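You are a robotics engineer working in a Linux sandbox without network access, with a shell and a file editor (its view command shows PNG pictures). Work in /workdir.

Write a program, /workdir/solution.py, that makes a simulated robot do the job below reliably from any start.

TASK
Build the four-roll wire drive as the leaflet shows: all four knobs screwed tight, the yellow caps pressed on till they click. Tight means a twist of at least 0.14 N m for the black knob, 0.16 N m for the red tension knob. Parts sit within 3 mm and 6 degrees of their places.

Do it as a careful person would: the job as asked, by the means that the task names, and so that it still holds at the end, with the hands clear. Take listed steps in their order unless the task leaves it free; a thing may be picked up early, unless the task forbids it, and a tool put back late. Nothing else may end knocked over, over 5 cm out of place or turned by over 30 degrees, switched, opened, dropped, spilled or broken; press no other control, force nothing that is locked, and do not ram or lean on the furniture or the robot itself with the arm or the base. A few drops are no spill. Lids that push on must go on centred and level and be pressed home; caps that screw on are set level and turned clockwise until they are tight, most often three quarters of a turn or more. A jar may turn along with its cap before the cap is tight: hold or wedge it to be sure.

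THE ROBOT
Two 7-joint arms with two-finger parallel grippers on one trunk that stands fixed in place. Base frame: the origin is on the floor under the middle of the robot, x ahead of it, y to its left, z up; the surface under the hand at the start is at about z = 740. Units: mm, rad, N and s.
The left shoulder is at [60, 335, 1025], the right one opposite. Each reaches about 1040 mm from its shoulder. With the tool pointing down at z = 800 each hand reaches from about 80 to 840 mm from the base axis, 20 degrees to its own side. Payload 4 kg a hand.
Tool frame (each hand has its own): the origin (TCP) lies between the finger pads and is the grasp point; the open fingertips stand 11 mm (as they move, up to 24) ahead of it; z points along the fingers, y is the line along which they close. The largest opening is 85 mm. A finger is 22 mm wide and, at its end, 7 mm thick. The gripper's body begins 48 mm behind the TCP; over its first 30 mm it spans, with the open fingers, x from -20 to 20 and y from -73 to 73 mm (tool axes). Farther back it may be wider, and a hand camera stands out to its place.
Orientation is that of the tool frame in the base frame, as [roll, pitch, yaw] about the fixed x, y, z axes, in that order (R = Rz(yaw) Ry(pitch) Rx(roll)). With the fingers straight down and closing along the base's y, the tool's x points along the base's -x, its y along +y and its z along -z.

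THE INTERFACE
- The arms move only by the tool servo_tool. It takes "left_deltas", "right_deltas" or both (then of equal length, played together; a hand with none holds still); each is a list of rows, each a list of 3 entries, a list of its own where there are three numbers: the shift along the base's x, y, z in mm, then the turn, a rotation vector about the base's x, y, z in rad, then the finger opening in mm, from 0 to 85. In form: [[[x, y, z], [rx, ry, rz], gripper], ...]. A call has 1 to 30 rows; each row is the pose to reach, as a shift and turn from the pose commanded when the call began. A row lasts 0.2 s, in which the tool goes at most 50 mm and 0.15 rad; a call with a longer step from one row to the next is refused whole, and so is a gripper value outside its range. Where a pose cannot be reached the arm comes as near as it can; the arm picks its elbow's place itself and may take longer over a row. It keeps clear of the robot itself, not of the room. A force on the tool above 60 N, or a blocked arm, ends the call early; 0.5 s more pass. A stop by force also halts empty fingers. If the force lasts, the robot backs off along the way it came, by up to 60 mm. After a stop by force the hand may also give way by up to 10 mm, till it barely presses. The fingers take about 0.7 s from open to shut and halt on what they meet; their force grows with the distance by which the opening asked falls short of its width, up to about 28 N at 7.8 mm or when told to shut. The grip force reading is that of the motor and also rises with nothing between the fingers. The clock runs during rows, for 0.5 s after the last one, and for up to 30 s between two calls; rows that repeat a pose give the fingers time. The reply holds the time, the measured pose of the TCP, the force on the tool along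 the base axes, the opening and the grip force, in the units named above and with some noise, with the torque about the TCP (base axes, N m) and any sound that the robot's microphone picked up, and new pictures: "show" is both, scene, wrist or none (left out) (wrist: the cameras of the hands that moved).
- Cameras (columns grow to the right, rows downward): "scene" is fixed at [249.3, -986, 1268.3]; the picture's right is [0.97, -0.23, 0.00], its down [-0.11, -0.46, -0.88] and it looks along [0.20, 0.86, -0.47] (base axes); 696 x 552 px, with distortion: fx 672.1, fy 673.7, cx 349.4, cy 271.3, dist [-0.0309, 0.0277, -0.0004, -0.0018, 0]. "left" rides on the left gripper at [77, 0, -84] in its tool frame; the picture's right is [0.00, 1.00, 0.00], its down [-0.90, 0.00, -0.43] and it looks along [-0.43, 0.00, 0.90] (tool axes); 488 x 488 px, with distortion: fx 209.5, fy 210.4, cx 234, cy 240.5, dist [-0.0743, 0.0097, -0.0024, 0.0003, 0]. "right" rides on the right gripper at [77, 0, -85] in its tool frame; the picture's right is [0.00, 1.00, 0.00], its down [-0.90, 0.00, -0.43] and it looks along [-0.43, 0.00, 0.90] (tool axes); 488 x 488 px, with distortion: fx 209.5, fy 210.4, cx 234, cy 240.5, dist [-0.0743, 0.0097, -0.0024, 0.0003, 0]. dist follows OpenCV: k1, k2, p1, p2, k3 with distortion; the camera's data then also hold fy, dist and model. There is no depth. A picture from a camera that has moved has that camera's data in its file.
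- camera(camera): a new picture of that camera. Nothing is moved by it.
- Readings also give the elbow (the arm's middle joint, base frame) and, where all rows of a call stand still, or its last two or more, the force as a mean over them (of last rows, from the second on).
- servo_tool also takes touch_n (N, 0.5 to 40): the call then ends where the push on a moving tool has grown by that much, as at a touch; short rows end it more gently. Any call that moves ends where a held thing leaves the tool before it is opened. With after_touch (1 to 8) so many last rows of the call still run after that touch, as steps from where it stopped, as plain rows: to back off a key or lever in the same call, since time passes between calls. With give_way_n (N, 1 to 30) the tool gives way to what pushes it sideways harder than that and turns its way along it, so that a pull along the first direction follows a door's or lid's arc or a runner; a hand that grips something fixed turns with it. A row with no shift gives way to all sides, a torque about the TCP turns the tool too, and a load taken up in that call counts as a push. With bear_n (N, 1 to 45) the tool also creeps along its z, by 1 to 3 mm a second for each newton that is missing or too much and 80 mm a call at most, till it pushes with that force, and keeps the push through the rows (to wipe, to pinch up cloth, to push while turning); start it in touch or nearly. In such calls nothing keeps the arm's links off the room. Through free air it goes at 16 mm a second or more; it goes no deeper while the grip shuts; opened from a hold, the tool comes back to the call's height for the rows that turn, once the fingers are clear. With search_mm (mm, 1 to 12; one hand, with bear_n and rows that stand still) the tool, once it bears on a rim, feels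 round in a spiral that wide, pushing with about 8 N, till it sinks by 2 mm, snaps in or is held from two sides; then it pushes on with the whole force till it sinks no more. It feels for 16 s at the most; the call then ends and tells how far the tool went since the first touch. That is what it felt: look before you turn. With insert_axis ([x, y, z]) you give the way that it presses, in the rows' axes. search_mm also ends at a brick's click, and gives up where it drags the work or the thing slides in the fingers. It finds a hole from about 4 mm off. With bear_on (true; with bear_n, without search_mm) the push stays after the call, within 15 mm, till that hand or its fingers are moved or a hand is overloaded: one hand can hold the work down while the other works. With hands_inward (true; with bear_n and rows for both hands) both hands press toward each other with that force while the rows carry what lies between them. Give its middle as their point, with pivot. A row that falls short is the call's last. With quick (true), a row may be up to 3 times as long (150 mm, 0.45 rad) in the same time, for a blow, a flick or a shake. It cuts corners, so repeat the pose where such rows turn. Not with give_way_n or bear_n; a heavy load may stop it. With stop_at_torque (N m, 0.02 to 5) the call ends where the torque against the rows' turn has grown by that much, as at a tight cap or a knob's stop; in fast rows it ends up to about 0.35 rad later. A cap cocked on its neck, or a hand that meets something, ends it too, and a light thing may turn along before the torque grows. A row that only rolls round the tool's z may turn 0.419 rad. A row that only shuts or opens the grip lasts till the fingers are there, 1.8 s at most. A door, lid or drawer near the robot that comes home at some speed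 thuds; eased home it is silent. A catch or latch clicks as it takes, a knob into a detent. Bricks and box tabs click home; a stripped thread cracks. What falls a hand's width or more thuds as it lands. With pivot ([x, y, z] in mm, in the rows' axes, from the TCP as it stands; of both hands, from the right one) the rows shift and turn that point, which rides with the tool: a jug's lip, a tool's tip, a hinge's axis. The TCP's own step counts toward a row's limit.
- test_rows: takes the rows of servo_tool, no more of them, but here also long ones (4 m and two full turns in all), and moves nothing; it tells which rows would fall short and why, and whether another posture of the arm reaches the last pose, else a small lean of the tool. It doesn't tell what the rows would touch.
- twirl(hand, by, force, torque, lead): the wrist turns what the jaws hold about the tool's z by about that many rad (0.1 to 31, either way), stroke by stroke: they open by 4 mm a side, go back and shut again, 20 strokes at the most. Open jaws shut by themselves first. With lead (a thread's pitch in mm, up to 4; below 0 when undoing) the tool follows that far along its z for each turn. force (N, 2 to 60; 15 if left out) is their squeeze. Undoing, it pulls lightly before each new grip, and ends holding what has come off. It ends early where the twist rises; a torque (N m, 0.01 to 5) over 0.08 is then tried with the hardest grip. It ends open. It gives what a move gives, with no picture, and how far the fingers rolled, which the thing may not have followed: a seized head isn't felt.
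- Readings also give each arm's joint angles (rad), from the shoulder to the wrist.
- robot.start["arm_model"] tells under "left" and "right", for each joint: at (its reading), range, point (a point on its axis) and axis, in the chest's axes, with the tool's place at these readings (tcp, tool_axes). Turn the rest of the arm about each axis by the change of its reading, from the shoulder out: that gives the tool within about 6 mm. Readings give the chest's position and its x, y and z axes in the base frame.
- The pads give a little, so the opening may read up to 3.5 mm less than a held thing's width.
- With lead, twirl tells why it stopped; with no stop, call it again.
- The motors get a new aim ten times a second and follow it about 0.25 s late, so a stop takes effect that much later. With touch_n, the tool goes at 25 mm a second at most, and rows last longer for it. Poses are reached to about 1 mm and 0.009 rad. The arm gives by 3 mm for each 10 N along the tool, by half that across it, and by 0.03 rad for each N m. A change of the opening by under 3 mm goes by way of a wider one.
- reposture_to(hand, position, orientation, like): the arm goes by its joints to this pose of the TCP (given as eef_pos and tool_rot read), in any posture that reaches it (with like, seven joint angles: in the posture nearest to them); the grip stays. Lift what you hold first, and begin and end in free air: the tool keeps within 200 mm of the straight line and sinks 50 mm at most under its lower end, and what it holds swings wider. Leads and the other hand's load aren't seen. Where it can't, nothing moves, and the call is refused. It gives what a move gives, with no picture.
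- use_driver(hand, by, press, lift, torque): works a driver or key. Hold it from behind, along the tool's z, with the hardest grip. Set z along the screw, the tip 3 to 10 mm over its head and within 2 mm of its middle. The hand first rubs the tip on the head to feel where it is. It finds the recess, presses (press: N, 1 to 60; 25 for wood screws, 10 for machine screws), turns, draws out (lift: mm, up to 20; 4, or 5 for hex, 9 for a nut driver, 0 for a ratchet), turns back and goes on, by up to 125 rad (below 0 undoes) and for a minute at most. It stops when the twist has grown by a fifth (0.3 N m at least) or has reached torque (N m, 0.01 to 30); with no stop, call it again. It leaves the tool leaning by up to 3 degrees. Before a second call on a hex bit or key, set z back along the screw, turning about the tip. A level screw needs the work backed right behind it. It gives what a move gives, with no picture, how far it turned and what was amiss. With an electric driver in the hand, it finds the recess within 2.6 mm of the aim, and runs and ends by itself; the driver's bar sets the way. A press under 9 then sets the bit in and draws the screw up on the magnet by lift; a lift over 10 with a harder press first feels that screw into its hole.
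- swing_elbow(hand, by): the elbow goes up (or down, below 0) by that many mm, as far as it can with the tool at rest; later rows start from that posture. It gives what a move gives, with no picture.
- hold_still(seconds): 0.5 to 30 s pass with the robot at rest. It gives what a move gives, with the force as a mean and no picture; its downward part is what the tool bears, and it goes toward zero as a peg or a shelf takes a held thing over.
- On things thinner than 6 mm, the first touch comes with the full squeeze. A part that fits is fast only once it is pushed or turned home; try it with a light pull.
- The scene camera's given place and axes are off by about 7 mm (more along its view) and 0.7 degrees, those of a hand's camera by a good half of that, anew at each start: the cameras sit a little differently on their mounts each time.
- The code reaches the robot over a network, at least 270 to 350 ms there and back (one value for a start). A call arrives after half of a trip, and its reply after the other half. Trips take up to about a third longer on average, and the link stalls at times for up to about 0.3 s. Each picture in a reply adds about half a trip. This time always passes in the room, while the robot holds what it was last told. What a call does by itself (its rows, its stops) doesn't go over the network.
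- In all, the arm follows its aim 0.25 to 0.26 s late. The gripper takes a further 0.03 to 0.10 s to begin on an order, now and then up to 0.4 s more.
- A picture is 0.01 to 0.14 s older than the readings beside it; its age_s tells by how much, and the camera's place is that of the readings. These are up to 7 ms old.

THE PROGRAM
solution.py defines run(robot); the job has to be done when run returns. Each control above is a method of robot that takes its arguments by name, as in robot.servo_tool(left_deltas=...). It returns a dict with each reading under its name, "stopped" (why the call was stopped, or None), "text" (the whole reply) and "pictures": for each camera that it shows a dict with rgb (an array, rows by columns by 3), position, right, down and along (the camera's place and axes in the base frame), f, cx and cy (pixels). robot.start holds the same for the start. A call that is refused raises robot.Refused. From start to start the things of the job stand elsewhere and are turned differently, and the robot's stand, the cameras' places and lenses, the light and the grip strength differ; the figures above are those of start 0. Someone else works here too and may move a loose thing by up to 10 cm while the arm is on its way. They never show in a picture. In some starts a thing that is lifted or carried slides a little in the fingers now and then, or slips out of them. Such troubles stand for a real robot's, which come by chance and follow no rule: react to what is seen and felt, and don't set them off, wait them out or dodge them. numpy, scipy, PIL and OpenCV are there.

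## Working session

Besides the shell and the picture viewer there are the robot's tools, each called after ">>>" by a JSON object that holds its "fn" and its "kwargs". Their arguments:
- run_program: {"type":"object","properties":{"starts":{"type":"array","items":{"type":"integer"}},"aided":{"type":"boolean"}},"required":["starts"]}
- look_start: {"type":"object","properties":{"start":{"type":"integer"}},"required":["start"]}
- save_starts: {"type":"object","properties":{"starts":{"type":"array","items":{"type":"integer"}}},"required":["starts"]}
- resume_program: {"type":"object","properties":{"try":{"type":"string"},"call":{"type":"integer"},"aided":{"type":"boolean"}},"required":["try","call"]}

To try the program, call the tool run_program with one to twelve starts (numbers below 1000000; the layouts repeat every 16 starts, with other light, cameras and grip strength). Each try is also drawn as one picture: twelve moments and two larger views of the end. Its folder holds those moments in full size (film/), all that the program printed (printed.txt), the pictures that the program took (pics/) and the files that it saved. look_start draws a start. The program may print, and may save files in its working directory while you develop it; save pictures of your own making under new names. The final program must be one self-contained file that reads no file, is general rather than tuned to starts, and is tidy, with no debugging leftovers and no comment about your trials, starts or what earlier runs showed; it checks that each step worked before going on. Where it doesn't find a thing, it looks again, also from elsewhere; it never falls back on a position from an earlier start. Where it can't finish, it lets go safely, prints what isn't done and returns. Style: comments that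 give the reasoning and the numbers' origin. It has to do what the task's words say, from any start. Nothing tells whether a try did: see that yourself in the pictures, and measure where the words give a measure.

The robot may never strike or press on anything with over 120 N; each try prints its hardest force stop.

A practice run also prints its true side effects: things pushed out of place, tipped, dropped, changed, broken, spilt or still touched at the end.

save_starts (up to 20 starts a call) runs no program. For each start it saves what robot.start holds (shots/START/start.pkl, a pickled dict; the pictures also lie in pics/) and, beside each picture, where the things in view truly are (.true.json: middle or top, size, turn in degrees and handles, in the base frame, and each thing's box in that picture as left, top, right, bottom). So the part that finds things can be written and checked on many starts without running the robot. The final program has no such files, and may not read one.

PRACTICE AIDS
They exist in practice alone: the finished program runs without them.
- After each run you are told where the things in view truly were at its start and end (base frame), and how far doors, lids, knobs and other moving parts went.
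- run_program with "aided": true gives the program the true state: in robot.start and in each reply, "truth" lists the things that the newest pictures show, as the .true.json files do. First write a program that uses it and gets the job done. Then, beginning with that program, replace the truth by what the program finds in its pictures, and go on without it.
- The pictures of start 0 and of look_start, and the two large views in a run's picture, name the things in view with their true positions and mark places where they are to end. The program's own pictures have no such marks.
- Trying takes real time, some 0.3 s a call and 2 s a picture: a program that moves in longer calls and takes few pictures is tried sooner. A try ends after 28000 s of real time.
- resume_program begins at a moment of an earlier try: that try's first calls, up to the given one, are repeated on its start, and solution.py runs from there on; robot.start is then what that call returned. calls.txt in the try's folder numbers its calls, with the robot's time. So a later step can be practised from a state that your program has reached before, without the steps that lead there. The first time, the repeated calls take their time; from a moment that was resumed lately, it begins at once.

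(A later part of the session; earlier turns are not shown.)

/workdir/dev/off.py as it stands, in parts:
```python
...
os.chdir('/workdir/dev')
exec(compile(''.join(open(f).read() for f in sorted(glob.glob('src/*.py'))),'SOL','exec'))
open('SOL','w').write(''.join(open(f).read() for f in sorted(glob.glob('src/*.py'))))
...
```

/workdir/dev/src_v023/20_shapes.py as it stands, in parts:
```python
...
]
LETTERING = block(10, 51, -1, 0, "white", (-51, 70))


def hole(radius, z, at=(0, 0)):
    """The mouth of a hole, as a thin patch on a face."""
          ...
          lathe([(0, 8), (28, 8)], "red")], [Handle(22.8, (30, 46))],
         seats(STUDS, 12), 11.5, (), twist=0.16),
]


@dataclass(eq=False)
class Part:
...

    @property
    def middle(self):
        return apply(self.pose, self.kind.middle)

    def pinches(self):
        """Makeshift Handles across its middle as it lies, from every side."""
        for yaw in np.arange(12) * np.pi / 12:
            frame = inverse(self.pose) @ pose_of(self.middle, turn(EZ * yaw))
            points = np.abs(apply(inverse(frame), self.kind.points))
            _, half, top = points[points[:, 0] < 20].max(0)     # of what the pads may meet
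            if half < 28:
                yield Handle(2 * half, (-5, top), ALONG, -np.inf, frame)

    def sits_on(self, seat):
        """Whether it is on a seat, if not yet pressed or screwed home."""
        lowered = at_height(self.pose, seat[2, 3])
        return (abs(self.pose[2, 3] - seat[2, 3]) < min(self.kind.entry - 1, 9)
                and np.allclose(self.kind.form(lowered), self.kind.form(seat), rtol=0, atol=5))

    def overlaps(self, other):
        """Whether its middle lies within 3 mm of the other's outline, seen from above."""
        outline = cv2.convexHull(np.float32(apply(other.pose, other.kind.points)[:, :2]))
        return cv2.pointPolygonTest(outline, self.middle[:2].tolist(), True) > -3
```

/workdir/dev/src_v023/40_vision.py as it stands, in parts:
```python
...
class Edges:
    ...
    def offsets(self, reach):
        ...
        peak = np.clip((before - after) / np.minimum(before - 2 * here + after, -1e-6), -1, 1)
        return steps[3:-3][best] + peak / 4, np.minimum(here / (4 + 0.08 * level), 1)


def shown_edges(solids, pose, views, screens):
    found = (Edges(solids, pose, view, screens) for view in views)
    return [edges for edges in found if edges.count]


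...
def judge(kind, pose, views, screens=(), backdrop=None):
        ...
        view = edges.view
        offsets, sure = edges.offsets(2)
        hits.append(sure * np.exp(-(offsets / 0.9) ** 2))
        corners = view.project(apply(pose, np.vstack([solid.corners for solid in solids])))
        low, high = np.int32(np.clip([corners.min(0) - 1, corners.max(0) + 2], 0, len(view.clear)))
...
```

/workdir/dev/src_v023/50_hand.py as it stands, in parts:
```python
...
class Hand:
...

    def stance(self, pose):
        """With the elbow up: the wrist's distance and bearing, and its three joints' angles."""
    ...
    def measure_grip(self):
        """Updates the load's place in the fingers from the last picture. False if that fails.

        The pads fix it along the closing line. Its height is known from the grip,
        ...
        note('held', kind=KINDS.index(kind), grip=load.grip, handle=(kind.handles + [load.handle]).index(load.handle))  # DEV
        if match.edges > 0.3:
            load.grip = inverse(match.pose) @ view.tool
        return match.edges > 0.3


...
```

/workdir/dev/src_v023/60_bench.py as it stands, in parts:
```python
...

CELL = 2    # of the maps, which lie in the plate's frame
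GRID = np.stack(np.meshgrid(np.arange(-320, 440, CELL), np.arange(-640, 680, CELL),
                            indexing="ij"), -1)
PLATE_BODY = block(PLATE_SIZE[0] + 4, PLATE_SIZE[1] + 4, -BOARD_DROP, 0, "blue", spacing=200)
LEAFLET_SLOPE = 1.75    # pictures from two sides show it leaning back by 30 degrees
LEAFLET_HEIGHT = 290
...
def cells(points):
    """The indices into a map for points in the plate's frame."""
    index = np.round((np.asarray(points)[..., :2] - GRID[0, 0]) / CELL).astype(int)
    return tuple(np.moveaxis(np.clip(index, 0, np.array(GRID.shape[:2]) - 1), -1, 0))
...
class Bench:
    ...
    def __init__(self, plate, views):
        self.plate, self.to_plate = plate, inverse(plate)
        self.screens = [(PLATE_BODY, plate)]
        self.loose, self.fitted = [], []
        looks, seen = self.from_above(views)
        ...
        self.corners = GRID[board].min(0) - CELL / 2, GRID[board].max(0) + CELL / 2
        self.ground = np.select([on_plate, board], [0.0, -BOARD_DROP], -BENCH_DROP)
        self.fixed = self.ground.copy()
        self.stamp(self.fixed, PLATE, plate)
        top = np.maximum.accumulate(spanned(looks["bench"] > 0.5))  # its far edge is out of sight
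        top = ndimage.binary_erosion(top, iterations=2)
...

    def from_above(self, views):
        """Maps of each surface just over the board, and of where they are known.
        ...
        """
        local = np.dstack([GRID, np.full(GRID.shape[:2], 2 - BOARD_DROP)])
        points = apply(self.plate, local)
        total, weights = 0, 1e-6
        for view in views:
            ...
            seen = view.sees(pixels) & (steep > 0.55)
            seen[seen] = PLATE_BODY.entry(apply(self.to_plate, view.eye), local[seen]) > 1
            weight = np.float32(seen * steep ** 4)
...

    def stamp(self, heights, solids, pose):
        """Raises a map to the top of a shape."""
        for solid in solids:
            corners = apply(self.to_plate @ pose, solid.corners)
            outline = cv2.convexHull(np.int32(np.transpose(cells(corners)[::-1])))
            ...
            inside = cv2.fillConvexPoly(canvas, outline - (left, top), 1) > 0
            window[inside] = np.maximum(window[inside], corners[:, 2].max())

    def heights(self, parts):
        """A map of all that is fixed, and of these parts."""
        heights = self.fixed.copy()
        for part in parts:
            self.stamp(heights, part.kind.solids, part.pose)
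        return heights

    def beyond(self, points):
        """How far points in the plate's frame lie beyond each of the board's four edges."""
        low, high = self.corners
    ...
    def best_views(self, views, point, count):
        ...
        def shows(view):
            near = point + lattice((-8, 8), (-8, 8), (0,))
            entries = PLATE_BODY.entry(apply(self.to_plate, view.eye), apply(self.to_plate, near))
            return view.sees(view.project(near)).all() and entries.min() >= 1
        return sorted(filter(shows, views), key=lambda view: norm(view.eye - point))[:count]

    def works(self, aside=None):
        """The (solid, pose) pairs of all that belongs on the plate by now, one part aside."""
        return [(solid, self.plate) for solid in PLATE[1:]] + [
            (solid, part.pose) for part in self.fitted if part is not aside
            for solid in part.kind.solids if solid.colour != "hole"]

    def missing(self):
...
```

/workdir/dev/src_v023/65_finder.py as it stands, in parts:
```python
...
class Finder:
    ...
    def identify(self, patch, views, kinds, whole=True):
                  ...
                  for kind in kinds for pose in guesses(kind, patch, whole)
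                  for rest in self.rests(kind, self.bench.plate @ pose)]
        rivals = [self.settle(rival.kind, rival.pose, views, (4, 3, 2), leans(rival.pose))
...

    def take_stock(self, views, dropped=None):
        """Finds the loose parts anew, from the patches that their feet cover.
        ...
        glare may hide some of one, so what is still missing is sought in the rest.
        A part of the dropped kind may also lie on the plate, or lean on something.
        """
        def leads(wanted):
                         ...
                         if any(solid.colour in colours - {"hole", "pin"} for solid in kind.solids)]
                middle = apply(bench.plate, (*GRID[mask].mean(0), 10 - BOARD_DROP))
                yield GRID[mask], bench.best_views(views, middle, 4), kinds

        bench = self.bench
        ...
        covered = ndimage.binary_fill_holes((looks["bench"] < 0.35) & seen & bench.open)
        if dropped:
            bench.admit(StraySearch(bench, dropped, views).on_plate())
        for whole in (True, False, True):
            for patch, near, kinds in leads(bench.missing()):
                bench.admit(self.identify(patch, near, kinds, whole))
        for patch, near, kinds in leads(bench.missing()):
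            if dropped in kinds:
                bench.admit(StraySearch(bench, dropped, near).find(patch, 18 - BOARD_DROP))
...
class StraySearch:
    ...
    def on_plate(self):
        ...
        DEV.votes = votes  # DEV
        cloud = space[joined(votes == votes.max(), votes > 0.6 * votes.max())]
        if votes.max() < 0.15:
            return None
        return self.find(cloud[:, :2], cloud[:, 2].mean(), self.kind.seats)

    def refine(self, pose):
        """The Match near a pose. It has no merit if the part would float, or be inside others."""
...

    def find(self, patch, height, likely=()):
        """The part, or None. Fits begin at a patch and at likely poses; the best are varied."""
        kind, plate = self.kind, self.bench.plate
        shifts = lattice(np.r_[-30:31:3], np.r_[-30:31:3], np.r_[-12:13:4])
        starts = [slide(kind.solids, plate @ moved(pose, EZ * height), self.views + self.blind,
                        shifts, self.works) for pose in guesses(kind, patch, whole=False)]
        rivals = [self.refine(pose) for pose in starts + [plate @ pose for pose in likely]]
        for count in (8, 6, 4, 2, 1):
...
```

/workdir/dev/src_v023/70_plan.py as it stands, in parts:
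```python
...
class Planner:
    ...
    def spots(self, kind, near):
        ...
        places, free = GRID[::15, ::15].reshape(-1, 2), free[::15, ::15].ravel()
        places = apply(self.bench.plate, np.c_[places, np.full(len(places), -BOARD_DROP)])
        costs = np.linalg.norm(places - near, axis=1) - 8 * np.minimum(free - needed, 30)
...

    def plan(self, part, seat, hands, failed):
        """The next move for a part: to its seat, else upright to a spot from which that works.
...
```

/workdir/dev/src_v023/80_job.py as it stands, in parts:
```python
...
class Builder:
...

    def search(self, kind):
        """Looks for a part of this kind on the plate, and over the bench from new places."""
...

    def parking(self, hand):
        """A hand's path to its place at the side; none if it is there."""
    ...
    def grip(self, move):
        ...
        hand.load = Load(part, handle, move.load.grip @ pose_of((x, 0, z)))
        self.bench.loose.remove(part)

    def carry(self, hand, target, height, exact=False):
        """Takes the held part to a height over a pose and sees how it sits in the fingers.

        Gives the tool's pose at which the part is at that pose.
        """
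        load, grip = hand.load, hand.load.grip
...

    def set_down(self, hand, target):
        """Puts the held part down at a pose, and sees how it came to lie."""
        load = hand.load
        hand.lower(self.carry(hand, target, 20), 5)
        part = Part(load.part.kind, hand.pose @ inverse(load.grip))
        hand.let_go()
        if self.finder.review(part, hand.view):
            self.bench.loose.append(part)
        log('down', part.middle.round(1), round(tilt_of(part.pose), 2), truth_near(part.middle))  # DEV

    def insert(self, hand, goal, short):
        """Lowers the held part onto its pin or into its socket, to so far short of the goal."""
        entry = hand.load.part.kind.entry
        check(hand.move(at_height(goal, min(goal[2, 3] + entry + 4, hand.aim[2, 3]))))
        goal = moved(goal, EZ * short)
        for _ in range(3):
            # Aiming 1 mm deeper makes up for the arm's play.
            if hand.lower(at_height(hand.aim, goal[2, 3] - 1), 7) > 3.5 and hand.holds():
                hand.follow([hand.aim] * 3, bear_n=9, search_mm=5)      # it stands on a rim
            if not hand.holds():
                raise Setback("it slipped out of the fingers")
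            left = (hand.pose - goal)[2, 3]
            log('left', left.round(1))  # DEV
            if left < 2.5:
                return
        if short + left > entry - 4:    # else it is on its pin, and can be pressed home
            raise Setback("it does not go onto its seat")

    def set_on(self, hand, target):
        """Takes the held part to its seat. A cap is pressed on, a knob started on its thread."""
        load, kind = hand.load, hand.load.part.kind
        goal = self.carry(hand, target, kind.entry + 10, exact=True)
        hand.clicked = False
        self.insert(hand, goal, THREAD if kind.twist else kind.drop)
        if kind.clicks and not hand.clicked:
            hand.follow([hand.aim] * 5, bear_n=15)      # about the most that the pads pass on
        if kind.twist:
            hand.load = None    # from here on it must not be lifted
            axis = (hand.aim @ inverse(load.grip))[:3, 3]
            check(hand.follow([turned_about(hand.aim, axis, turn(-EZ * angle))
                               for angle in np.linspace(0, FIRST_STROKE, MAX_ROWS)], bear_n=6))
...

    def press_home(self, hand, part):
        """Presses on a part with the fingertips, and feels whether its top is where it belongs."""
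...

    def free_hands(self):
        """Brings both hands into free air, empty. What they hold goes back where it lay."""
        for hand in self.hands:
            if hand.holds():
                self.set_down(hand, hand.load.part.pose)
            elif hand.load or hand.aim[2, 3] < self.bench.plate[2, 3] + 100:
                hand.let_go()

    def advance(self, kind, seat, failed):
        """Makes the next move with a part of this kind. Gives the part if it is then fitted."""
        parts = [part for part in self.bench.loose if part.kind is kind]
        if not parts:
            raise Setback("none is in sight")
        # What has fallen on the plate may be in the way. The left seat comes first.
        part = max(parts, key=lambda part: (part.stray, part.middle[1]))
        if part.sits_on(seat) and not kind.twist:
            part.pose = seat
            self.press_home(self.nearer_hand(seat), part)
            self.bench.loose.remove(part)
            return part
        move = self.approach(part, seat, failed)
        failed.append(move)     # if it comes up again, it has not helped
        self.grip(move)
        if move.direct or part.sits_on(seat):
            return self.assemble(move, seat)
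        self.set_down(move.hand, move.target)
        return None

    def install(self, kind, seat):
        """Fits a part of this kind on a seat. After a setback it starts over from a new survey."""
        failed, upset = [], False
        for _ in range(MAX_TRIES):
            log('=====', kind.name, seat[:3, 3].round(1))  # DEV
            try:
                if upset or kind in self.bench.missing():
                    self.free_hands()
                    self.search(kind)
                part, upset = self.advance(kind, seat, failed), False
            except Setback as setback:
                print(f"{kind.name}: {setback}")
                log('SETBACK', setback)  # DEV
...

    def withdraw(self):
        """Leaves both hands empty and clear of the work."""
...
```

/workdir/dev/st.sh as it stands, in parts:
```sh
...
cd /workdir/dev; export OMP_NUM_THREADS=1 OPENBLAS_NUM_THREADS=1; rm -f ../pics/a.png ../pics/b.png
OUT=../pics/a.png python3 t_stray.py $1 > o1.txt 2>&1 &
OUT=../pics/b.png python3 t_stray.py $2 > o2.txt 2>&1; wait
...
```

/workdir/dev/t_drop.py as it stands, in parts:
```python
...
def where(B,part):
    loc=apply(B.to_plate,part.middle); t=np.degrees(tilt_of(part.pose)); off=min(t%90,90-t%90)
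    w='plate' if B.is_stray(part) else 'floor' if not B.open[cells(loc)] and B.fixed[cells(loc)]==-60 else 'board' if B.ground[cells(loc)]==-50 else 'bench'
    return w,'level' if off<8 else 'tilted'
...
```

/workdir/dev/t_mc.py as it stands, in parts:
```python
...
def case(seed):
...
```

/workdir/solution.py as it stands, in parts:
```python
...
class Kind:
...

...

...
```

```bash
cd /workdir/dev; grep -n "to_plate\|\.plate\b\|screens\b" src/6*.py src/7*.py src/8*.py | grep -v "# DEV" | wc -l; cat ed.py; cat > t_e.py <<'E'
from t_stray import *
for B,kind,vs,t in cases('023_start2103'):
    if 'brass wire' not in kind.name or len(vs)<20: continue
    Finder(B).take_stock(vs,kind)
    for p in B.loose:
        if norm((p.middle-(369,106,756)))<90: print(p.kind.name,apply(B.to_plate,p.middle),p.pose[:3,2],p.stray,p.merit)
    p,=[p for p in B.loose if p.kind is kind]
    P=Planner(B,p)
    for h in p.pinches():
        g=P.grips(p,[h],B.hands,TURNS); print(round(h.width),len(g),g and g[0].cost)
    print(len(P.grips(p,kind.handles,B.hands,TURNS)))
    break
E
python3 t_e.py
```

```text
40
def sub(f,a,b):
    import glob
    f=glob.glob(f'/workdir/dev/src/{f}*')[0]
    s=open(f).read(); assert s.count(a)==1,(f,a,s.count(a)); open(f,'w').write(s.replace(a,b))
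black knob [-98.55  31.58 -38.  ] [-0. -0.  1.] False 399.7858972320276
17 0 []
19 0 []
20 0 []
19 0 []
18 0 []
15 0 []
15 0 []
18 0 []
19 0 []
20 0 []
19 0 []
17 0 []
0
```

```bash
cd /workdir/dev; cat > t_e.py <<'E'
from t_stray import *
n=0
for B,kind,vs,t in cases('023_start2103'):
    if 'brass wire' not in kind.name: continue
    F=Finder(B); ident=F.identify
    def spy(p,v,kinds,whole):
        r=ident(p,v,kinds,whole)
        if kind in kinds: print('   patch',p.mean(0),len(p),len(v),whole,r and r.kind.name,[(r.kind.name,round(r.merit),'%.2f %.2f'%(r.colour,r.edges)) for r in DEV.rivals[:1]])
        return r
    F.identify=spy
    F.take_stock(vs,kind)
    print(len(vs))
    for p in B.loose:
        if p.kind is kind: print(p.kind.name,apply(B.to_plate,p.middle),p.pose[:3,2],p.stray,p.merit)
    looks,seen=B.from_above(vs)
    im=np.dstack([looks['bench'],looks['brass'],seen*1.0])[100:220,240:400]
    cv2.imwrite(f'../pics/b{n}.png',cv2.resize(np.uint8(im*255),None,fx=4,fy=4,interpolation=0))
    n+=1
    if n==2: break
p=Part(kind,grounded(kind,pose_of((369,106,756),turn(EZ*(QUARTER+.2))@turn(EY*QUARTER))@pose_of(-kind.middle),750))
B.loose=[q for q in B.loose if q.kind is not kind]+[p]
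m=Planner(B,p).plan(p,B.plate@kind.seats[1],B.hands,[]); print(m and (m.cost,m.grasp))
mont([cv2.imread(f'../pics/b{i}.png') for i in range(2)],'../pics/a.png',2)
E
python3 t_e.py
```

```text
   patch [-66.03 378.13] 639 4 True pressure arm [('pressure arm', 2175, '0.88 0.78')]
   patch [-68.67  66.87] 101 0 True None [('black knob', 0, '0.00 0.00')]
   patch [-151.52  154.02] 83 4 True yellow axle cap [('yellow axle cap', 296, '0.88 0.82')]
   patch [ 128.09 -270.26] 69 3 True yellow axle cap [('yellow axle cap', 266, '0.87 0.83')]
   patch [ 40.84 617.55] 62 2 True None [('brass wire guide', 137, '0.83 0.21')]
   patch [-68.67  66.87] 101 0 False None [('brass wire guide', 0, '0.00 0.00')]
   patch [ 40.84 617.55] 62 2 False None [('brass wire guide', 232, '0.85 0.23')]
   patch [-68.67  66.87] 101 0 True None [('brass wire guide', 0, '0.00 0.00')]
   patch [ 40.84 617.55] 62 2 True None [('brass wire guide', 137, '0.83 0.21')]
12
   patch [-66.82 376.97] 625 4 True pressure arm [('pressure arm', 2202, '0.91 0.82')]
   patch [-68.74  66.  ] 103 0 True None [('black knob', 0, '0.00 0.00')]
   patch [-150.8   153.07] 80 4 True yellow axle cap [('yellow axle cap', 287, '0.90 0.80')]
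   patch [ 128.76 -270.  ] 76 4 True yellow axle cap [('yellow axle cap', 266, '0.88 0.84')]
   patch [ 35. 620.] 32 3 True None [('brass wire guide', 27, '0.47 0.27')]
   patch [ 61.21 621.57] 28 1 True brass wire guide [('brass wire guide', 382, '0.96 0.33')]
20
brass wire guide [ 42.65 640.17 -42.  ] [-0. -0.  1.] False 382.28955778009134
None
```

View /workdir/pics/a.png

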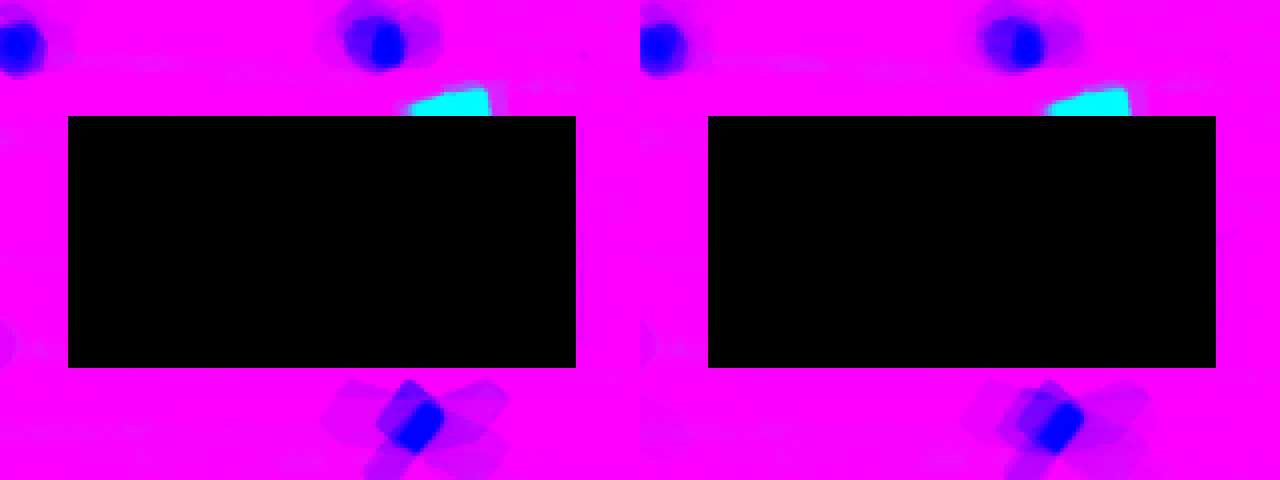

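```bash
cd /workdir/dev; cat mkdrops.py; cd ../runs; grep -c "held thing left\|slipped out" 0{08,09,10,14,22}*/log.txt | grep -v ":0"; ls -d 0{08,09,10,14,22}* | wc -l
```

```text
# resting poses of dropped parts, from my own rough model of the measured shapes
from t_mc import *
import mujoco
def mesh(name,pts): return f'<mesh name="{name}" vertex="{" ".join("%.5f"%v for v in (pts/1000).ravel())}"/>'
def drop(seed):
    rng=np.random.default_rng(seed)
    bi=rng.integers(len(BS)); run,d,loose=BS[bi]
    B=Bench.__new__(Bench); B.__dict__.update(d)
    order=[(k,s) for k in KINDS for s in k.seats]; n=rng.integers(len(order)); kind,seat=order[n]
    stat=[s.corners for s in PLATE[1:]]+[block(120,250,-50,0,'blue',spacing=200).corners]
    lo,hi=B.corners; stat.append(lattice((lo[0],hi[0]),(lo[1],hi[1]),(-70,-50)))
    sl,x0,a,b=B.foot
    stat.append(np.array([(x0+sl*y+dx,y,z) for y in(a,b) for dx,z in((-7,-60),(160,230),(160,-60))]))
    for k,s in order[:n]: stat+=[apply(s,x.corners) for x in k.solids if x.colour!='hole']
    for k,p in loose:
        if k>KINDS.index(kind): stat+=[apply(B.to_plate@p,x.corners) for x in KINDS[k].solids if x.colour!='hole']
    own=[x.corners for x in kind.solids if x.colour!='hole']
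    src=sorted([B.to_plate@p for k,p in loose if KINDS[k] is kind],key=lambda p:-p[1,3])[[s is seat for s in kind.seats].index(True)]
    f=rng.uniform(0.2,1); at=src[:3,3]*(1-f)+seat[:3,3]*f; at[2]=max(seat[2,3]+kind.entry+10,46) if f>.5 else 10+70*f
    vel=unit((seat-src)[:3,3]*(1,1,0))*rng.uniform(0.03,0.225)
    xml='<mujoco><option timestep="0.001" cone="elliptic"><flag multiccd="enable"/></option><default><geom friction="0.5 0.003 0.00015" condim="6" solref="0.004 0.6"/></default><asset>'+''.join(mesh(f's{i}',p) for i,p in enumerate(stat))+''.join(mesh(f'o{i}',p) for i,p in enumerate(own))+'</asset><worldbody><geom type="plane" size="2 2 .1" pos="0 0 -0.06"/>'+''.join(f'<geom type="mesh" mesh="s{i}"/>' for i in range(len(stat)))+'<body><freejoint/>'+''.join(f'<geom type="mesh" mesh="o{i}" density="3000"/>' for i in range(len(own)))+'</body></worldbody></mujoco>'
    m=mujoco.MjModel.from_xml_string(xml); D=mujoco.MjData(m)
    yaw=rng.uniform(0,6.28) if kind.period<4 or f<.6 else yaw_of(seat)+rng.normal(0,.4)
    D.qpos[:3]=at/1000; D.qpos[3:]=np.cos(yaw/2),0,0,np.sin(yaw/2); D.qvel[:3]=vel; D.qvel[3:]=rng.normal(0,.5,3)
    mujoco.mj_step(m,D,4000)
    return seed,bi,n,pose_of(D.qpos[:3]*1000,D.xmat[1].reshape(3,3)),norm(D.qvel[:3])
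if __name__=='__main__':
    out=[drop(s) for s in range(600)]
    pickle.dump(out,open('drops.pkl','wb'))
008_start13/log.txt:2
014_start1001/log.txt:2
014_start1002/log.txt:2
014_start1015/log.txt:2
022_start3002/log.txt:2
022_start3003/log.txt:2
022_start3004/log.txt:2
022_start3009/log.txt:8
40
```

```bash
cd /workdir/runs; python3 - <<'E'
import glob,re
for f in sorted(glob.glob('01[0456]*/log.txt')+glob.glob('022*/log.txt')):
    cur=[];name=''
    def fl():
        if len(cur)>1 or cur and cur[0][0]!='S' and float(cur[0])>2.2: print(f[:13],name,cur)
    for l in open(f):
        if l.startswith('====='): fl(); cur=[]; name=l.split('[')[0][6:]
        if l.startswith('left'): cur.append(l.split()[1])
        if 'search_mm' in l:
            m=re.search(r'touch: (\[.*?\])',l); cur.append('S'+(m.group(1) if m else '')+('ok' if 'sank' in l else 'click' if 'click' in l or 'snap' in l else 'other' if 'stopped' in l else ''))
    fl()
E
```

```text
010_start22/l red tension knob  ['S[-0.6, -1.0, -3.8]ok', '-0.0']
010_start22/l red tension knob  ['S[-4.8, -0.3, -0.9]', '-1.5']
014_start1001 red tension knob  ['S[-1.3, 0.5, -3.7]ok', '-0.9']
014_start1004 brass wire guide  ['S[-2.8, 0.5, -4.2]ok', '-0.1']
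014_start1023 red tension knob  ['S[-1.4, -1.4, -4.3]ok', '-0.1']
015_start2002 brass wire guide  ['S[-1.2, 3.1, -6.9]ok', '0.4']
016_start2019 brass wire guide  ['S[-3.3, -1.6, -6.9]ok', '1.1']
016_start2019 white wire guide  ['S[-3.2, -0.8, -4.3]ok', '0.4']
016_start2019 pressure arm  ['S[-1.5, -0.2, -13.8]ok', '-6.2']
016_start2019 pressure arm  ['S[-2.0, -2.8, -19.8]ok', '-8.6']
016_start2019 grooved drive roll  ['S[-2.1, 0.4, -12.3]ok', '-0.0']
016_start2020 grooved drive roll  ['S[3.8, -1.2, -7.6]ok', '23.2', 'S[3.0, 13.2, -5.4]', '17.3', 'S[-7.3, 3.4, -4.0]ok', '5.7']
016_start2020 grooved drive roll  ['S[9.0, 2.9, -0.5]', '21.6', 'S[-4.7, 4.7, -0.8]', '20.7', 'S[-8.6, 4.7, -1.7]', '12.1']
016_start2020 grooved drive roll  ['S[-0.8, 4.5, -7.2]ok', '14.2', 'S[-3.6, 16.9, -11.9]ok', '2.1']
016_start2023 red tension knob  ['S[-4.8, 9.9, -4.5]', '-0.3']
016_start2023 red tension knob  ['S[-1.0, 0.4, -0.8]', '-0.6']
022_start3002 red tension knob  ['S[-0.7, 0.6, -3.6]ok', '-0.2']
022_start3003 black knob  ['S[-0.5, 2.3, -3.0]ok', '2.2']
022_start3003 red tension knob  ['S[-2.1, 0.0, -4.2]ok', '1.3']
022_start3009 white wire guide  ['S[-1.8, -0.2, -0.1]', '3.5', 'S[0.1, -0.7, 0.1]', '3.3', 'S[1.6, 2.5, 0.3]', '3.8']
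022_start3011 red tension knob  ['S[-2.3, 0.1, -3.5]ok', '-0.5']
```

```bash
cd /workdir/dev; cat > e7.py <<'E'
from ed import sub
import re,glob
# ---- shapes
sub('20','''LETTERING = block(10, 51, -1, 0, "white", (-51, 70))
''','''LETTERING = block(10, 51, -1, 0, "white", (-51, 70))
HOUSING = [block(124, 254, -10, 0, "blue", spacing=200),    # the plate on its legs, 2 mm too large
           *(block(114, 24, -BOARD_DROP, -10, "black", (0, y), 200) for y in (110, -110))]
''')
sub('20','''         seats(STUDS, 12), 11.5, (), twist=0.16),
]
''','''         seats(STUDS, 12), 11.5, (), twist=0.16),
]
STEPS = [(kind, seat) for kind in KINDS for seat in kind.seats]
''')
sub('20','''        return cv2.pointPolygonTest(outline, self.middle[:2].tolist(), True) > -3
''','''        return cv2.pointPolygonTest(outline, self.middle[:2].tolist(), True) > -3


def bodies(parts):
    """The (solid, pose) pairs of these parts."""
    return [(solid, part.pose) for part in parts for solid in part.kind.solids
            if solid.colour != "hole"]
''')
# ---- vision
sub('40','''        return steps[3:-3][best] + peak / 4, np.minimum(here / (4 + 0.08 * level), 1)
''','''        return steps[3:-3][best] + peak / 4, np.minimum(here / (4 + 0.08 * level), 1)

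    def hits(self):
        """How well the picture shows an edge just at each point (0 to 1)."""
        offsets, sure = self.offsets(2)
        return sure * np.exp(-(offsets / 0.9) ** 2)
''')
sub('40','''        offsets, sure = edges.offsets(2)
        hits.append(sure * np.exp(-(offsets / 0.9) ** 2))
''','''        hits.append(edges.hits())
''')
# ---- hand
sub('50','''        """Updates the load's place in the fingers from the last picture. False if that fails.
''','''        """Updates the load's place in the fingers from the last picture. False if it is askew.
''')
sub('50','''        if match.edges > 0.3:
            load.grip = inverse(match.pose) @ view.tool
        return match.edges > 0.3
''','''        change = inverse(expected) @ match.pose
        if match.edges < 0.3 or tilt_of(change) > 0.2 or norm(change[:3, 3]) > 8:
            return False
        load.grip = inverse(match.pose) @ view.tool
        return True
''')
sub('50','''    def stance(self, pose):''','''    @property
    def held(self):
        """Its load, as a Part at the pose that it has now."""
        return Part(self.load.part.kind, self.pose @ inverse(self.load.grip))

    def stance(self, pose):''')
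# ---- bench
sub('60','''CELL = 2    # of the maps, which lie in the plate's frame
''','''CELL = 2    # of the maps. Their frame is the plate's, as it stood at first.
''')
sub('60','''PLATE_BODY = block(PLATE_SIZE[0] + 4, PLATE_SIZE[1] + 4, -BOARD_DROP, 0, "blue", spacing=200)
''','')
sub('60','''for points in the plate's frame."""
    index''','''for points in its frame."""
    index''')
sub('60','''        self.plate, self.to_plate = plate, inverse(plate)
        self.screens = [(PLATE_BODY, plate)]
''','''        self.plate, self.frame, self.to_map = plate, plate, inverse(plate)
''')
sub('60','''        self.ground = np.select([on_plate, board], [0.0, -BOARD_DROP], -BENCH_DROP)
        self.fixed = self.ground.copy()
        self.stamp(self.fixed, PLATE, plate)
''','''        self.ground = np.where(board, -BOARD_DROP, -BENCH_DROP)
        self.fixed = self.ground.astype(float)
''')
sub('60','''    def from_above(self, views):''','''    @property
    def screens(self):
        return [(solid, self.plate) for solid in HOUSING]

    def hides(self, view, points):
        """Which points the housing hides from a view."""
        back = inverse(self.plate)
        eye, points = apply(back, view.eye), apply(back, points)
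        return np.any([solid.entry(eye, points) < 1 for solid in HOUSING], 0)

    def track(self, views, *others):
        """Measures the plate again, since it stands loose. Gives the motion that it has made."""
        def measured(pose):
            pose = fit(PLATE, pose, views, (5, 5, 0, 0, 0, 0.03), (5, 3, 2, 2), screens=screens)
            hits = [edges.hits() for edges in shown_edges(PLATE, pose, views, screens)]
            return np.hstack([0, *hits]).mean(), pose

        screens, rough = bodies([*self.fitted, *others]), find_plate(views)
        rough = self.plate if rough is None else at_height(rough, self.plate[2, 3])
        rough = fit(PLATE[:1], rough, views, (20, 20, 0, 0, 0, 0.1), (14, 10, 7), screens=screens)
        share, pose = max(measured(self.plate), measured(rough), key=first)
        log('track' if apart(pose, self.plate)[0] < 2 and share > 0.4 else 'TRACK', (pose - self.frame)[:2, 3].round(1), round(np.degrees(yaw_of(pose @ self.to_map)), 2), round(share, 2))  # DEV
        if share < 0.3:     # of its edges; in the right place it is about 0.6
            raise Setback("the base plate is not where it was")
        motion, self.plate = pose @ inverse(self.plate), pose
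        for part in self.fitted:
            part.pose = motion @ part.pose
        return motion

    def from_above(self, views):''')
sub('60','''        local = np.dstack([GRID, np.full(GRID.shape[:2], 2 - BOARD_DROP)])
        points = apply(self.plate, local)
''','''        points = apply(self.frame, np.dstack([GRID, np.full(GRID.shape[:2], 2 - BOARD_DROP)]))
''')
sub('60','''PLATE_BODY.entry(apply(self.to_plate, view.eye), local[seen]) > 1''','''~self.hides(view, points[seen])''')
sub('60','''    def stamp(self, heights, solids, pose):
        """Raises a map to the top of a shape."""
        for solid in solids:
''','''    def heights(self, parts):
        """A map of all that is fixed, of the plate, and of these parts."""
        heights = self.fixed.copy()
        for solid, pose in [(solid, self.plate) for solid in PLATE] + bodies(parts):
''')
sub('60','''corners[:, 2].max())

    def heights(self, parts):
        """A map of all that is fixed, and of these parts."""
        heights = self.fixed.copy()
        for part in parts:
            self.stamp(heights, part.kind.solids, part.pose)
        return heights
''','''corners[:, 2].max())
        return heights
''')
sub('60','''How far points in the plate's frame lie''','''How far points in the maps' frame lie''')
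sub('60','''            entries = PLATE_BODY.entry(apply(self.to_plate, view.eye), apply(self.to_plate, near))
            return view.sees(view.project(near)).all() and entries.min() >= 1
''','''            return view.sees(view.project(near)).all() and not self.hides(view, near).any()
''')
sub('60','''        return [(solid, self.plate) for solid in PLATE[1:]] + [
            (solid, part.pose) for part in self.fitted if part is not aside
            for solid in part.kind.solids if solid.colour != "hole"]
''','''        parts = [part for part in self.fitted if part is not aside]
        return [(solid, self.plate) for solid in PLATE[1:]] + bodies(parts)

    def sidestep(self, part):
        """The shortest shift that takes a part out from under the plate's rim, and 4 mm on."""
        points, ways = apply(inverse(self.plate) @ part.pose, part.kind.points), circle(4)
        depths = np.tile(PLATE_SIZE, 2) / 2 + 4 - (points[:, :2] @ ways.T).min(0)
        below = points[:, 2].mean() < -15
        return self.plate[:3, :2] @ ways[depths.argmin()] * max(depths.min(), 0) * below

    def vacant(self, steps):
        """Those of the steps whose seats are empty."""
        return [(kind, seat) for kind, seat in steps if not any(
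            part.kind is kind and part.sits_on(self.plate @ seat) for part in self.fitted)]
''')
# ---- finder
sub('65','self.rests(kind, self.bench.plate @ pose)','self.rests(kind, self.bench.frame @ pose)')
sub('65','''    def take_stock(self, views, dropped=None):''','''    def take_stock(self, views, dropped=()):''')
sub('65','''A part of the dropped kind may also lie''','''A part of one of the dropped kinds may also lie''')
sub('65','''                middle = apply(bench.plate, (*GRID[mask].mean(0), 10 - BOARD_DROP))
                yield GRID[mask], bench.best_views(views, middle, 4), kinds
''','''                middle = apply(bench.frame, (*GRID[mask].mean(0), 10 - BOARD_DROP))
                near = bench.best_views(views, middle, 4)
                if len(near) > 1:       # in a single view, a flat mark can pass for a part
                    yield GRID[mask], near, kinds
''')
sub('65','''        if dropped:
            bench.admit(StraySearch(bench, dropped, views).on_plate())
''','''        for kind in dropped:
            bench.admit(StraySearch(bench, kind, views).on_plate())
''')
sub('65','''        for patch, near, kinds in leads(bench.missing()):
            if dropped in kinds:
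                bench.admit(StraySearch(bench, dropped, near).find(patch, 18 - BOARD_DROP))
''','''        for patch, near, kinds in leads([kind for kind in bench.missing() if kind in dropped]):
            for kind in kinds:
                bench.admit(StraySearch(bench, kind, near).find(patch, 18 - BOARD_DROP))
''')
sub('65','''        cloud = space[joined(votes == votes.max(), votes > 0.6 * votes.max())]
        if votes.max() < 0.15:
            return None
''','''        if votes.max() < 0.15:
            return None
        cloud = apply(self.bench.to_map,
                      points[joined(votes == votes.max(), votes > 0.6 * votes.max())])
''')
sub('65','''    def find(self, patch, height, likely=()):
        """The part, or None. Fits begin at a patch and at likely poses; the best are varied."""
        kind, plate = self.kind, self.bench.plate
''','''    def find(self, patch, height, places=()):
        """The part, or None. Fits begin at a patch and at places on the plate, and are varied."""
        kind, plate, frame = self.kind, self.bench.plate, self.bench.frame
''')
sub('65','slide(kind.solids, plate @ moved(pose','slide(kind.solids, frame @ moved(pose')
sub('65','for pose in likely]]','for pose in places]]')
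sub('70','places = apply(self.bench.plate, np.c_','places = apply(self.bench.frame, np.c_')
sub('70','''    def plan(self, part, seat, hands, failed):''','''    def refuge(self, hand):
        """A pose in the open for a held part, else the one in which it lay."""
        part, move = hand.load.part, Move(0, hand, hand.load, hand.aim, round(hand.gap) + 8)
        found = next(self.fetchings([move], self.spots(part.kind, part.middle)), None)
        return found.target if found else part.pose

    def plan(self, part, seat, hands, failed):''')
for f in glob.glob('src/*.py')+['t_stray.py','t_real.py','t_mc.py','t_drop.py','ex12.py','ex9.py','mkdrops.py']:
    s=open(f).read(); open(f,'w').write(s.replace('to_plate','to_map'))
E
python3 e7.py
```

```text
(no output)
```

```bash
cd /workdir/dev; cat > e8.py <<'E'
from ed import sub
sub('20','''    clicks: bool = False
''','''    topples: bool = False       # no pin holds it on its seat
    clicks: bool = False
''')
sub('20','''         seats(END_SOCKETS, 0, QUARTER), 6.6, ACROSS + ALONG, period=np.pi, two_sided=True),''',
'''         seats(END_SOCKETS, 0, QUARTER), 6.6, ACROSS + ALONG,
         period=np.pi, two_sided=True, topples=True),''')
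sub('20','''         seats([MID_SOCKET], 0, QUARTER), 6.6, ACROSS + ALONG, period=np.pi, two_sided=True),''',
'''         seats([MID_SOCKET], 0, QUARTER), 6.6, ACROSS + ALONG,
         period=np.pi, two_sided=True, topples=True),''')
sub('65','''    def rise(self, part, views):
        """How far a part stands over the seat at its pose; inf if it is not seen there."""
''','''    def seated(self, part, views):
        """Whether the views show a part at its pose on the plate, and all the way down."""
''')
sub('65','''        DEV.best = judge(kind, pose, views, screens)  # DEV
        return (pose - part.pose)[2, 3] if judge(kind, pose, views, screens).good else np.inf
''','''        DEV.best = judge(kind, pose, views, screens); DEV.rise = (pose - part.pose)[2, 3] if DEV.best.good else np.inf  # DEV
        return abs((pose - part.pose)[2, 3]) < 2.5 and judge(kind, pose, views, screens).good
''')
s=open('src/80_job.py').read()
def between(a,b,new):
    global s
    i=s.index(a); j=s.index(b,i); s=s[:i]+new+s[j:]
between('    def search(self, kind):','    def parking(','''    def inspect(self, *others):
        """Gives close views of the plate. Notes where it is, and if a part has toppled."""
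        bench = self.bench
        views = self.tour(bench.plate[:3, 3], CLOSE_UPS)
        bench.track(views, *others)
        [log('TOPPLED', p.kind.name, DEV.rise, DEV.best.colour, DEV.best.edges, truth_near(p.middle)) for p in bench.fitted if p.kind.topples and not self.finder.seated(p, views)]  # DEV
        bench.fitted = [part for part in bench.fitted
                        if not part.kind.topples or self.finder.seated(part, views)]
        return views

    def search(self, steps):
        """Looks for the parts of these steps on the plate, and over the bench from new places."""
        views, middle = self.inspect(), self.bench.frame[:3, 3] + next(self.shifts)
        kinds = [kind for kind, _ in self.bench.vacant(steps)]
        for stops in (SURVEY, TURNED_SURVEY):
            views += self.tour(middle, stops)
            note('search', kind=KINDS.index(kinds[0]), count=len(views), fitted=len(self.bench.fitted), plate=self.bench.plate, parts=[(KINDS.index(p.kind), p.pose) for p in self.bench.fitted], kinds=[KINDS.index(k) for k in kinds])  # DEV
            self.finder.take_stock(views, dropped=kinds)
            [log('STRAY', p.kind.name, p.middle.round(1), round(tilt_of(p.pose), 2), round(p.merit), truth_near(p.middle)) for p in self.bench.loose if p.stray]  # DEV
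            log('stock', len(self.bench.loose + self.bench.fitted), [k.name for k in self.bench.missing()])  # DEV
            if not self.bench.missing():
                break

''')
between('    def set_down(self','    def press_home(','''    def set_down(self, hand, target):
        """Puts the held part down at a pose, and sees how it came to lie."""
        hand.lower(self.carry(hand, target, 25), 5)
        part = hand.held
        hand.let_go()
        if self.finder.review(part, hand.view):
            self.bench.loose.append(part)
        log('down', part.middle.round(1), round(tilt_of(part.pose), 2), truth_near(part.middle))  # DEV

    def insert(self, hand, goal, short):
        """Lowers the held part onto its pin or into its socket, to so far short of the goal."""
        entry = hand.load.part.kind.entry
        check(hand.move(at_height(goal, min(goal[2, 3] + entry + 4, hand.aim[2, 3]))))
        goal = moved(goal, EZ * short)
        for _ in range(3):
            # Aiming 1 mm deeper makes up for the arm's play.
            on_rim = hand.lower(at_height(hand.aim, goal[2, 3] - 1), 7) > 3.5 and hand.holds()
            sank = on_rim and hand.follow([hand.aim] * 3, bear_n=9, search_mm=5)
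            left = (hand.pose - goal)[2, 3]
            log('left', left.round(1))  # DEV
            if left < 2.5 or not sank:
                break
        if not hand.holds():
            raise Setback("it slipped out of the fingers")
        if left > max(2.5, 0.8 * entry - short):    # else it is on, and can be pressed home
            raise Setback("it does not go onto its seat")

    def set_on(self, hand, target):
        """Takes the held part to its seat. A cap is pressed on, a knob started on its thread."""
        load, kind = hand.load, hand.load.part.kind
        goal = self.carry(hand, target, kind.entry + 10, exact=True)
        goal = self.bench.track([hand.view], hand.held) @ goal
        hand.clicked = False
        self.insert(hand, goal, THREAD if kind.twist else kind.drop)
        if kind.clicks and not hand.clicked:
            hand.follow([hand.aim] * 5, bear_n=15)      # about the most that the pads pass on
        if kind.twist:
            knob, hand.load = hand.held, None       # from here on it must not be lifted
            axis = (hand.aim @ inverse(load.grip))[:3, 3]
            stroke = [turned_about(hand.aim, axis, turn(-EZ * angle))
                      for angle in np.linspace(0, FIRST_STROKE, MAX_ROWS)]
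            check(hand.follow(stroke, bear_n=6, show="wrist"))
            self.bench.track([hand.view], knob)

    def assemble(self, move, seat):
        """Fits the held part on its seat, lets go, and sees that it is home."""
        bench, hand, load = self.bench, move.hand, move.hand.load
        kind = load.part.kind
        if not load.part.sits_on(bench.plate @ seat):
            self.set_on(hand, move.target)
        part, hand.load = Part(kind, bench.plate @ seat), None
        if kind.twist:
            self.screw(hand, kind, part.pose)
            part.pose[:3, :3] = turn(EZ * yaw_of(hand.pose @ inverse(load.grip)))
        hand.let_go()
        bench.track([hand.view], part)
        note('placed', kind=KINDS.index(kind), pose=part.pose)  # DEV
        self.finder.seated(part, [hand.view]); log('placed rise %.1f' % DEV.rise, '%.2f %.2f' % (DEV.best.colour, DEV.best.edges), truth_near(part.middle))  # DEV
        if not self.finder.seated(part, [hand.view]) or kind.clicks and not hand.clicked:
            self.press_home(hand, part)
            if not self.finder.seated(part, self.inspect(part)):
                raise Setback("it is not seen on its seat")
        bench.fitted.append(part)

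''')
between('    def free_hands(','    def withdraw(','''    def free_hands(self):
        """Brings both hands into free air, empty. What they hold is put down on the board."""
        for hand in self.hands:
            if hand.holds():
                self.set_down(hand, Planner(self.bench).refuge(hand))
            elif hand.load or hand.aim[2, 3] < self.bench.plate[2, 3] + 100:
                hand.let_go()

    def advance(self, steps, failed):
        """Makes the next move for the first of the open steps whose part is in sight."""
        bench = self.bench
        # What has fallen on the plate may be in the way. The left seat comes first.
        parts = sorted(bench.loose, key=lambda part: (part.stray, part.middle[1]), reverse=True)
        tasks = [(part, seat) for kind, seat in bench.vacant(steps)
                 for part in parts if part.kind is kind]
        if not tasks:
            raise Setback("none is in sight")
        part, seat = tasks[0]
        place = bench.plate @ seat
        if part.sits_on(place) and not part.kind.twist:
            part.pose = place
            self.press_home(self.nearer_hand(place), part)
            bench.loose.remove(part)
            bench.fitted.append(part)
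            return
        move = self.approach(part, place, failed)
        failed.append(move)     # if it comes up again, it has not helped
        self.grip(move)
        if move.direct or part.sits_on(place):
            self.assemble(move, seat)
        else:
            self.set_down(move.hand, move.target)

    def install(self, steps):
        """Does those of the steps that are open. After a setback it starts from a new survey."""
        failed, upset, tries = [], False, 0
        while vacant := self.bench.vacant(steps):
            kind, tries = vacant[0][0], tries + 1
            if tries > MAX_TRIES:
                raise Setback(f"the {kind.name} could not be fitted")
            log('=====', kind.name, (self.bench.plate @ vacant[0][1])[:3, 3].round(1))  # DEV
            try:
                if upset or kind in self.bench.missing():
                    self.free_hands()
                    self.search(steps)
                self.advance(steps, failed)
                upset = False
            except Setback as setback:
                print(f"{kind.name}: {setback}")
                log('SETBACK', setback)  # DEV
                upset = True

    def build(self):
        """Does the leaflet's steps, and at last looks whether all is still in place."""
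        self.find_work()
        for index in range(len(STEPS)):
            self.install(STEPS[:index + 1])
        views = self.inspect()
        if self.bench.vacant(STEPS):
            self.install(STEPS)
            views = self.inspect()
        note('final')  # DEV
        log('final', [(self.finder.seated(part, views), round(DEV.rise, 1), round(DEV.best.colour, 2), round(DEV.best.edges, 2))[1:] for part in self.bench.fitted])  # DEV
        for part in self.bench.fitted:
            if not self.finder.seated(part, views):
                raise Setback(f"the last look does not show a {part.kind.name} in its place")

''')
open('src/80_job.py','w').write(s)
sub('80','''        self.bench.loose.remove(part)

    def carry''','''        self.bench.loose.remove(part)
        sidestep = self.bench.sidestep(part)
        if sidestep.any():
            log('SIDESTEP', sidestep.round(1))  # DEV
            check(hand.move(moved(hand.aim, sidestep + 2 * EZ), 10))

    def carry''')
E
python3 e8.py; ./build.sh final; awk 'length>100' ../solution.py; grep -n "\.ground\|\.fixed" src/*.py | cut -c1-160
```

```text
2005 ../solution.py
src/60_bench.py:106:        self.ground = np.where(board, -BOARD_DROP, -BENCH_DROP)
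src/60_bench.py:107:        self.fixed = self.ground.astype(float)
src/60_bench.py:111:        self.open = top & ~ndimage.binary_dilation(on_plate | (self.fixed > self.ground))
src/60_bench.py:167:        self.fixed[ndimage.binary_dilation(clutter, iterations=3)] = CLUTTER_HEIGHT - BENCH_DROP
src/60_bench.py:180:        self.fixed[under] = np.maximum(self.fixed, sheet)[under]
src/60_bench.py:185:        heights = self.fixed.copy()
src/65_finder.py:57:        levels = bench.plate[2, 3] + np.unique(np.minimum(bench.ground[cells(near)], -BOARD_DROP))
src/65_finder.py:99:        known = self.bench.heights(self.bench.loose) > self.bench.fixed
```

```bash
cd /workdir/dev; export OMP_NUM_THREADS=1 OPENBLAS_NUM_THREADS=1; python3 - <<'E'
from ed import sub
sub('65','np.unique(np.minimum(bench.ground[cells(near)], -BOARD_DROP))','np.unique(bench.ground[cells(near)])')
def rep(f,*ps):
    s=open(f).read()
    for a,b in ps:
        assert a in s,(f,a); s=s.replace(a,b)
    open(f,'w').write(s)
rep('t_mc.py',('; B.screens=[(PLATE_BODY,B.plate)]',''),('if level>-1: return None','if abs(xy[0])<60 and abs(xy[1])<125: return None'))
rep('t_drop.py',('; B.screens=[(PLATE_BODY,B.plate)]',''),("'plate' if B.is_stray(part) else","'plate' if loc[2]>-5 else 'under' if abs(loc[0])<55 and abs(loc[1])<125 else 'rim' if B.sidestep(part).any() else"))
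rep('mkdrops.py',("[block(120,250,-50,0,'blue',spacing=200).corners]","[block(120,250,-8,0,'blue',spacing=200).corners]+[block(110,20,-50,-8,'blue',(0,y),200).corners for y in(110,-110)]"))
E
python3 mkbench.py; timeout 500 python3 mkdrops.py; python3 t_drop.py | tail -1
```

```text
Counter({('board', 'level'): 294, ('plate', 'level'): 117, ('plate', 'tilted'): 93, ('rim', 'level'): 49, ('board', 'tilted'): 18, ('bench', 'level'): 12, ('rim', 'tilted'): 9, ('bench', 'tilted'): 6, ('under', 'level'): 1, ('floor', 'level'): 1})
```

```bash
cd /workdir/dev; export OMP_NUM_THREADS=1 OPENBLAS_NUM_THREADS=1; (W=rim timeout 550 python3 t_drop.py 0 600 > o1.txt 2>&1;  W=under python3 t_drop.py 0 600 >> o1.txt 2>&1) & W=b timeout 550 python3 t_drop.py 0 600 > o2.txt 2>&1; wait; cat o1.txt o2.txt
```

```text
114 yellow axle cap ('rim', 'level') [ 60. -58. -42.] [595. -67. 758.] [-1.  -0.1 -0. ] ['NONE'] 0
165 grooved drive roll ('rim', 'level') [ 28. 140. -44.] [562.  30. 756.] [ 0.  0. -1.] ['NONE'] 1
295 brass pinion ('rim', 'level') [ 67.  15. -44.] [502.  54. 756.] [ 0. -0. -1.] ['NONE'] 1
Counter({('rim', 1): 27, ('rim', 2): 14, ('rim', 3): 12, ('rim', 'NONE'): 3, ('rim', 4): 2})
37 yellow axle cap ('under', 'level') [-48.  32. -42.] [487.  23. 758.] [-0.8  0.7 -0. ] ['NONE'] 0
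Counter({('under', 'NONE'): 1})
36 brass wire guide ('board', 'level') [-39. 147. -42.] [496.  87. 757.] [-1.   0.1  0. ] ['NONE'] 0
397 pressure arm ('board', 'level') [ 85. -88. -40.] [670. -46. 760.] [-1.  -0.2 -0. ] ['SWEEP'] 0
Counter({('board', 1): 139, ('board', 3): 86, ('board', 2): 79, ('bench', 3): 8, ('bench', 2): 6, ('board', 4): 5, ('bench', 4): 3, ('board', 'NONE'): 1, ('bench', 1): 1, ('board', 'SWEEP'): 1, ('board', 5): 1})
```

```bash
cd /workdir/dev; export OMP_NUM_THREADS=1 OPENBLAS_NUM_THREADS=1; python3 - <<'E'
from ed import sub
sub('70','''        for way, heading in itertools.product(np.c_[circle(12), np.zeros(12)], ACROSS + ALONG):
            tool = pose_of(part.middle + EZ * fingertip(0), tool_axes(heading))
''','''        ways = np.c_[circle(12), np.zeros(12)]
        for way, heading, lean in itertools.product(ways, ACROSS + ALONG, (0, -0.35, 0.35)):
            rot = turn(EZ * heading) @ tool_axes(0, EY * lean)
            tip = part.middle - 25 * rot[:, 2] * (1, 1, 0)      # leaning fingers keep to that side
            tool = pose_of(tip - rot[:, 2] * fingertip(0), rot)
''')
sub('70','''found.append((lift + climb + DICE.normal(0, 4), ends))''','''found.append((lift + climb + 40 * abs(lean) + DICE.normal(0, 4), ends))''')
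E
python3 t_drop.py 114,165,295,36,37,397; cat > t_e.py <<'E'
from t_drop import *
for s in (114,165,295,36,37,397):
    B,part,seat=dcase(s); P=Planner(B,part)
    print(s,part.kind.name,apply(B.to_map,part.middle).round(),[(p.kind.name,apply(B.to_map,p.middle).round()) for p in B.loose if p is not part and norm(p.middle-part.middle)<90])
    try: a,b=P.sweep(part,hands[int(part.pose[1,3]<0)]); print('   ',apply(B.to_map@a,EZ*fingertip(0)).round(),apply(B.to_map@b,EZ*fingertip(0)).round(),a[:3,2],a[:3,1])
    except Setback as e: print(e)
E
python3 t_e.py
```

```text
114 yellow axle cap ('rim', 'level') [ 60. -58. -42.] [595. -67. 758.] [-1.  -0.1 -0. ] ['NONE'] 1
165 grooved drive roll ('rim', 'level') [ 28. 140. -44.] [562.  30. 756.] [ 0.  0. -1.] ['SWEEP'] 1
295 brass pinion ('rim', 'level') [ 67.  15. -44.] [502.  54. 756.] [ 0. -0. -1.] ['NONE'] 1
36 brass wire guide ('board', 'level') [-39. 147. -42.] [496.  87. 757.] [-1.   0.1  0. ] ['SWEEP'] 0
37 yellow axle cap ('under', 'level') [-48.  32. -42.] [487.  23. 758.] [-0.8  0.7 -0. ] ['NONE'] 0
397 pressure arm ('board', 'level') [ 85. -88. -40.] [670. -46. 760.] [-1.  -0.2 -0. ] ['SWEEP'] 0
Counter({('rim', 'NONE'): 2, ('board', 'SWEEP'): 2, ('rim', 'SWEEP'): 1, ('under', 'NONE'): 1})
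114 yellow axle cap [ 60. -58. -42.] []
there is no room for the fingers round it
165 grooved drive roll [ 28. 140. -44.] [('black knob', array([ -3., 166., -38.]))]
    [ 70. 149. -44.] [ 25. 149. -44.] [ 0.   -0.34 -0.94] [-1. -0.  0.]
295 brass pinion [ 67.  15. -44.] [('red tension knob', array([112., -30., -27.]))]
there is no room for the fingers round it
36 brass wire guide [-39. 147. -42.] [('red tension knob', array([-87., 210., -27.])), ('black knob', array([-68., 162., -38.]))]
    [-39. 187. -44.] [-39. 142. -44.] [ 0.   -0.34 -0.94] [-1. -0.  0.]
37 yellow axle cap [-48.  32. -42.] []
there is no room for the fingers round it
397 pressure arm [ 85. -88. -40.] [('red tension knob', array([105., -63., -27.]))]
    [  85. -163.  -48.] [  85. -118.  -48.] [ 0.  0. -1.] [ 0. -1.  0.]
```

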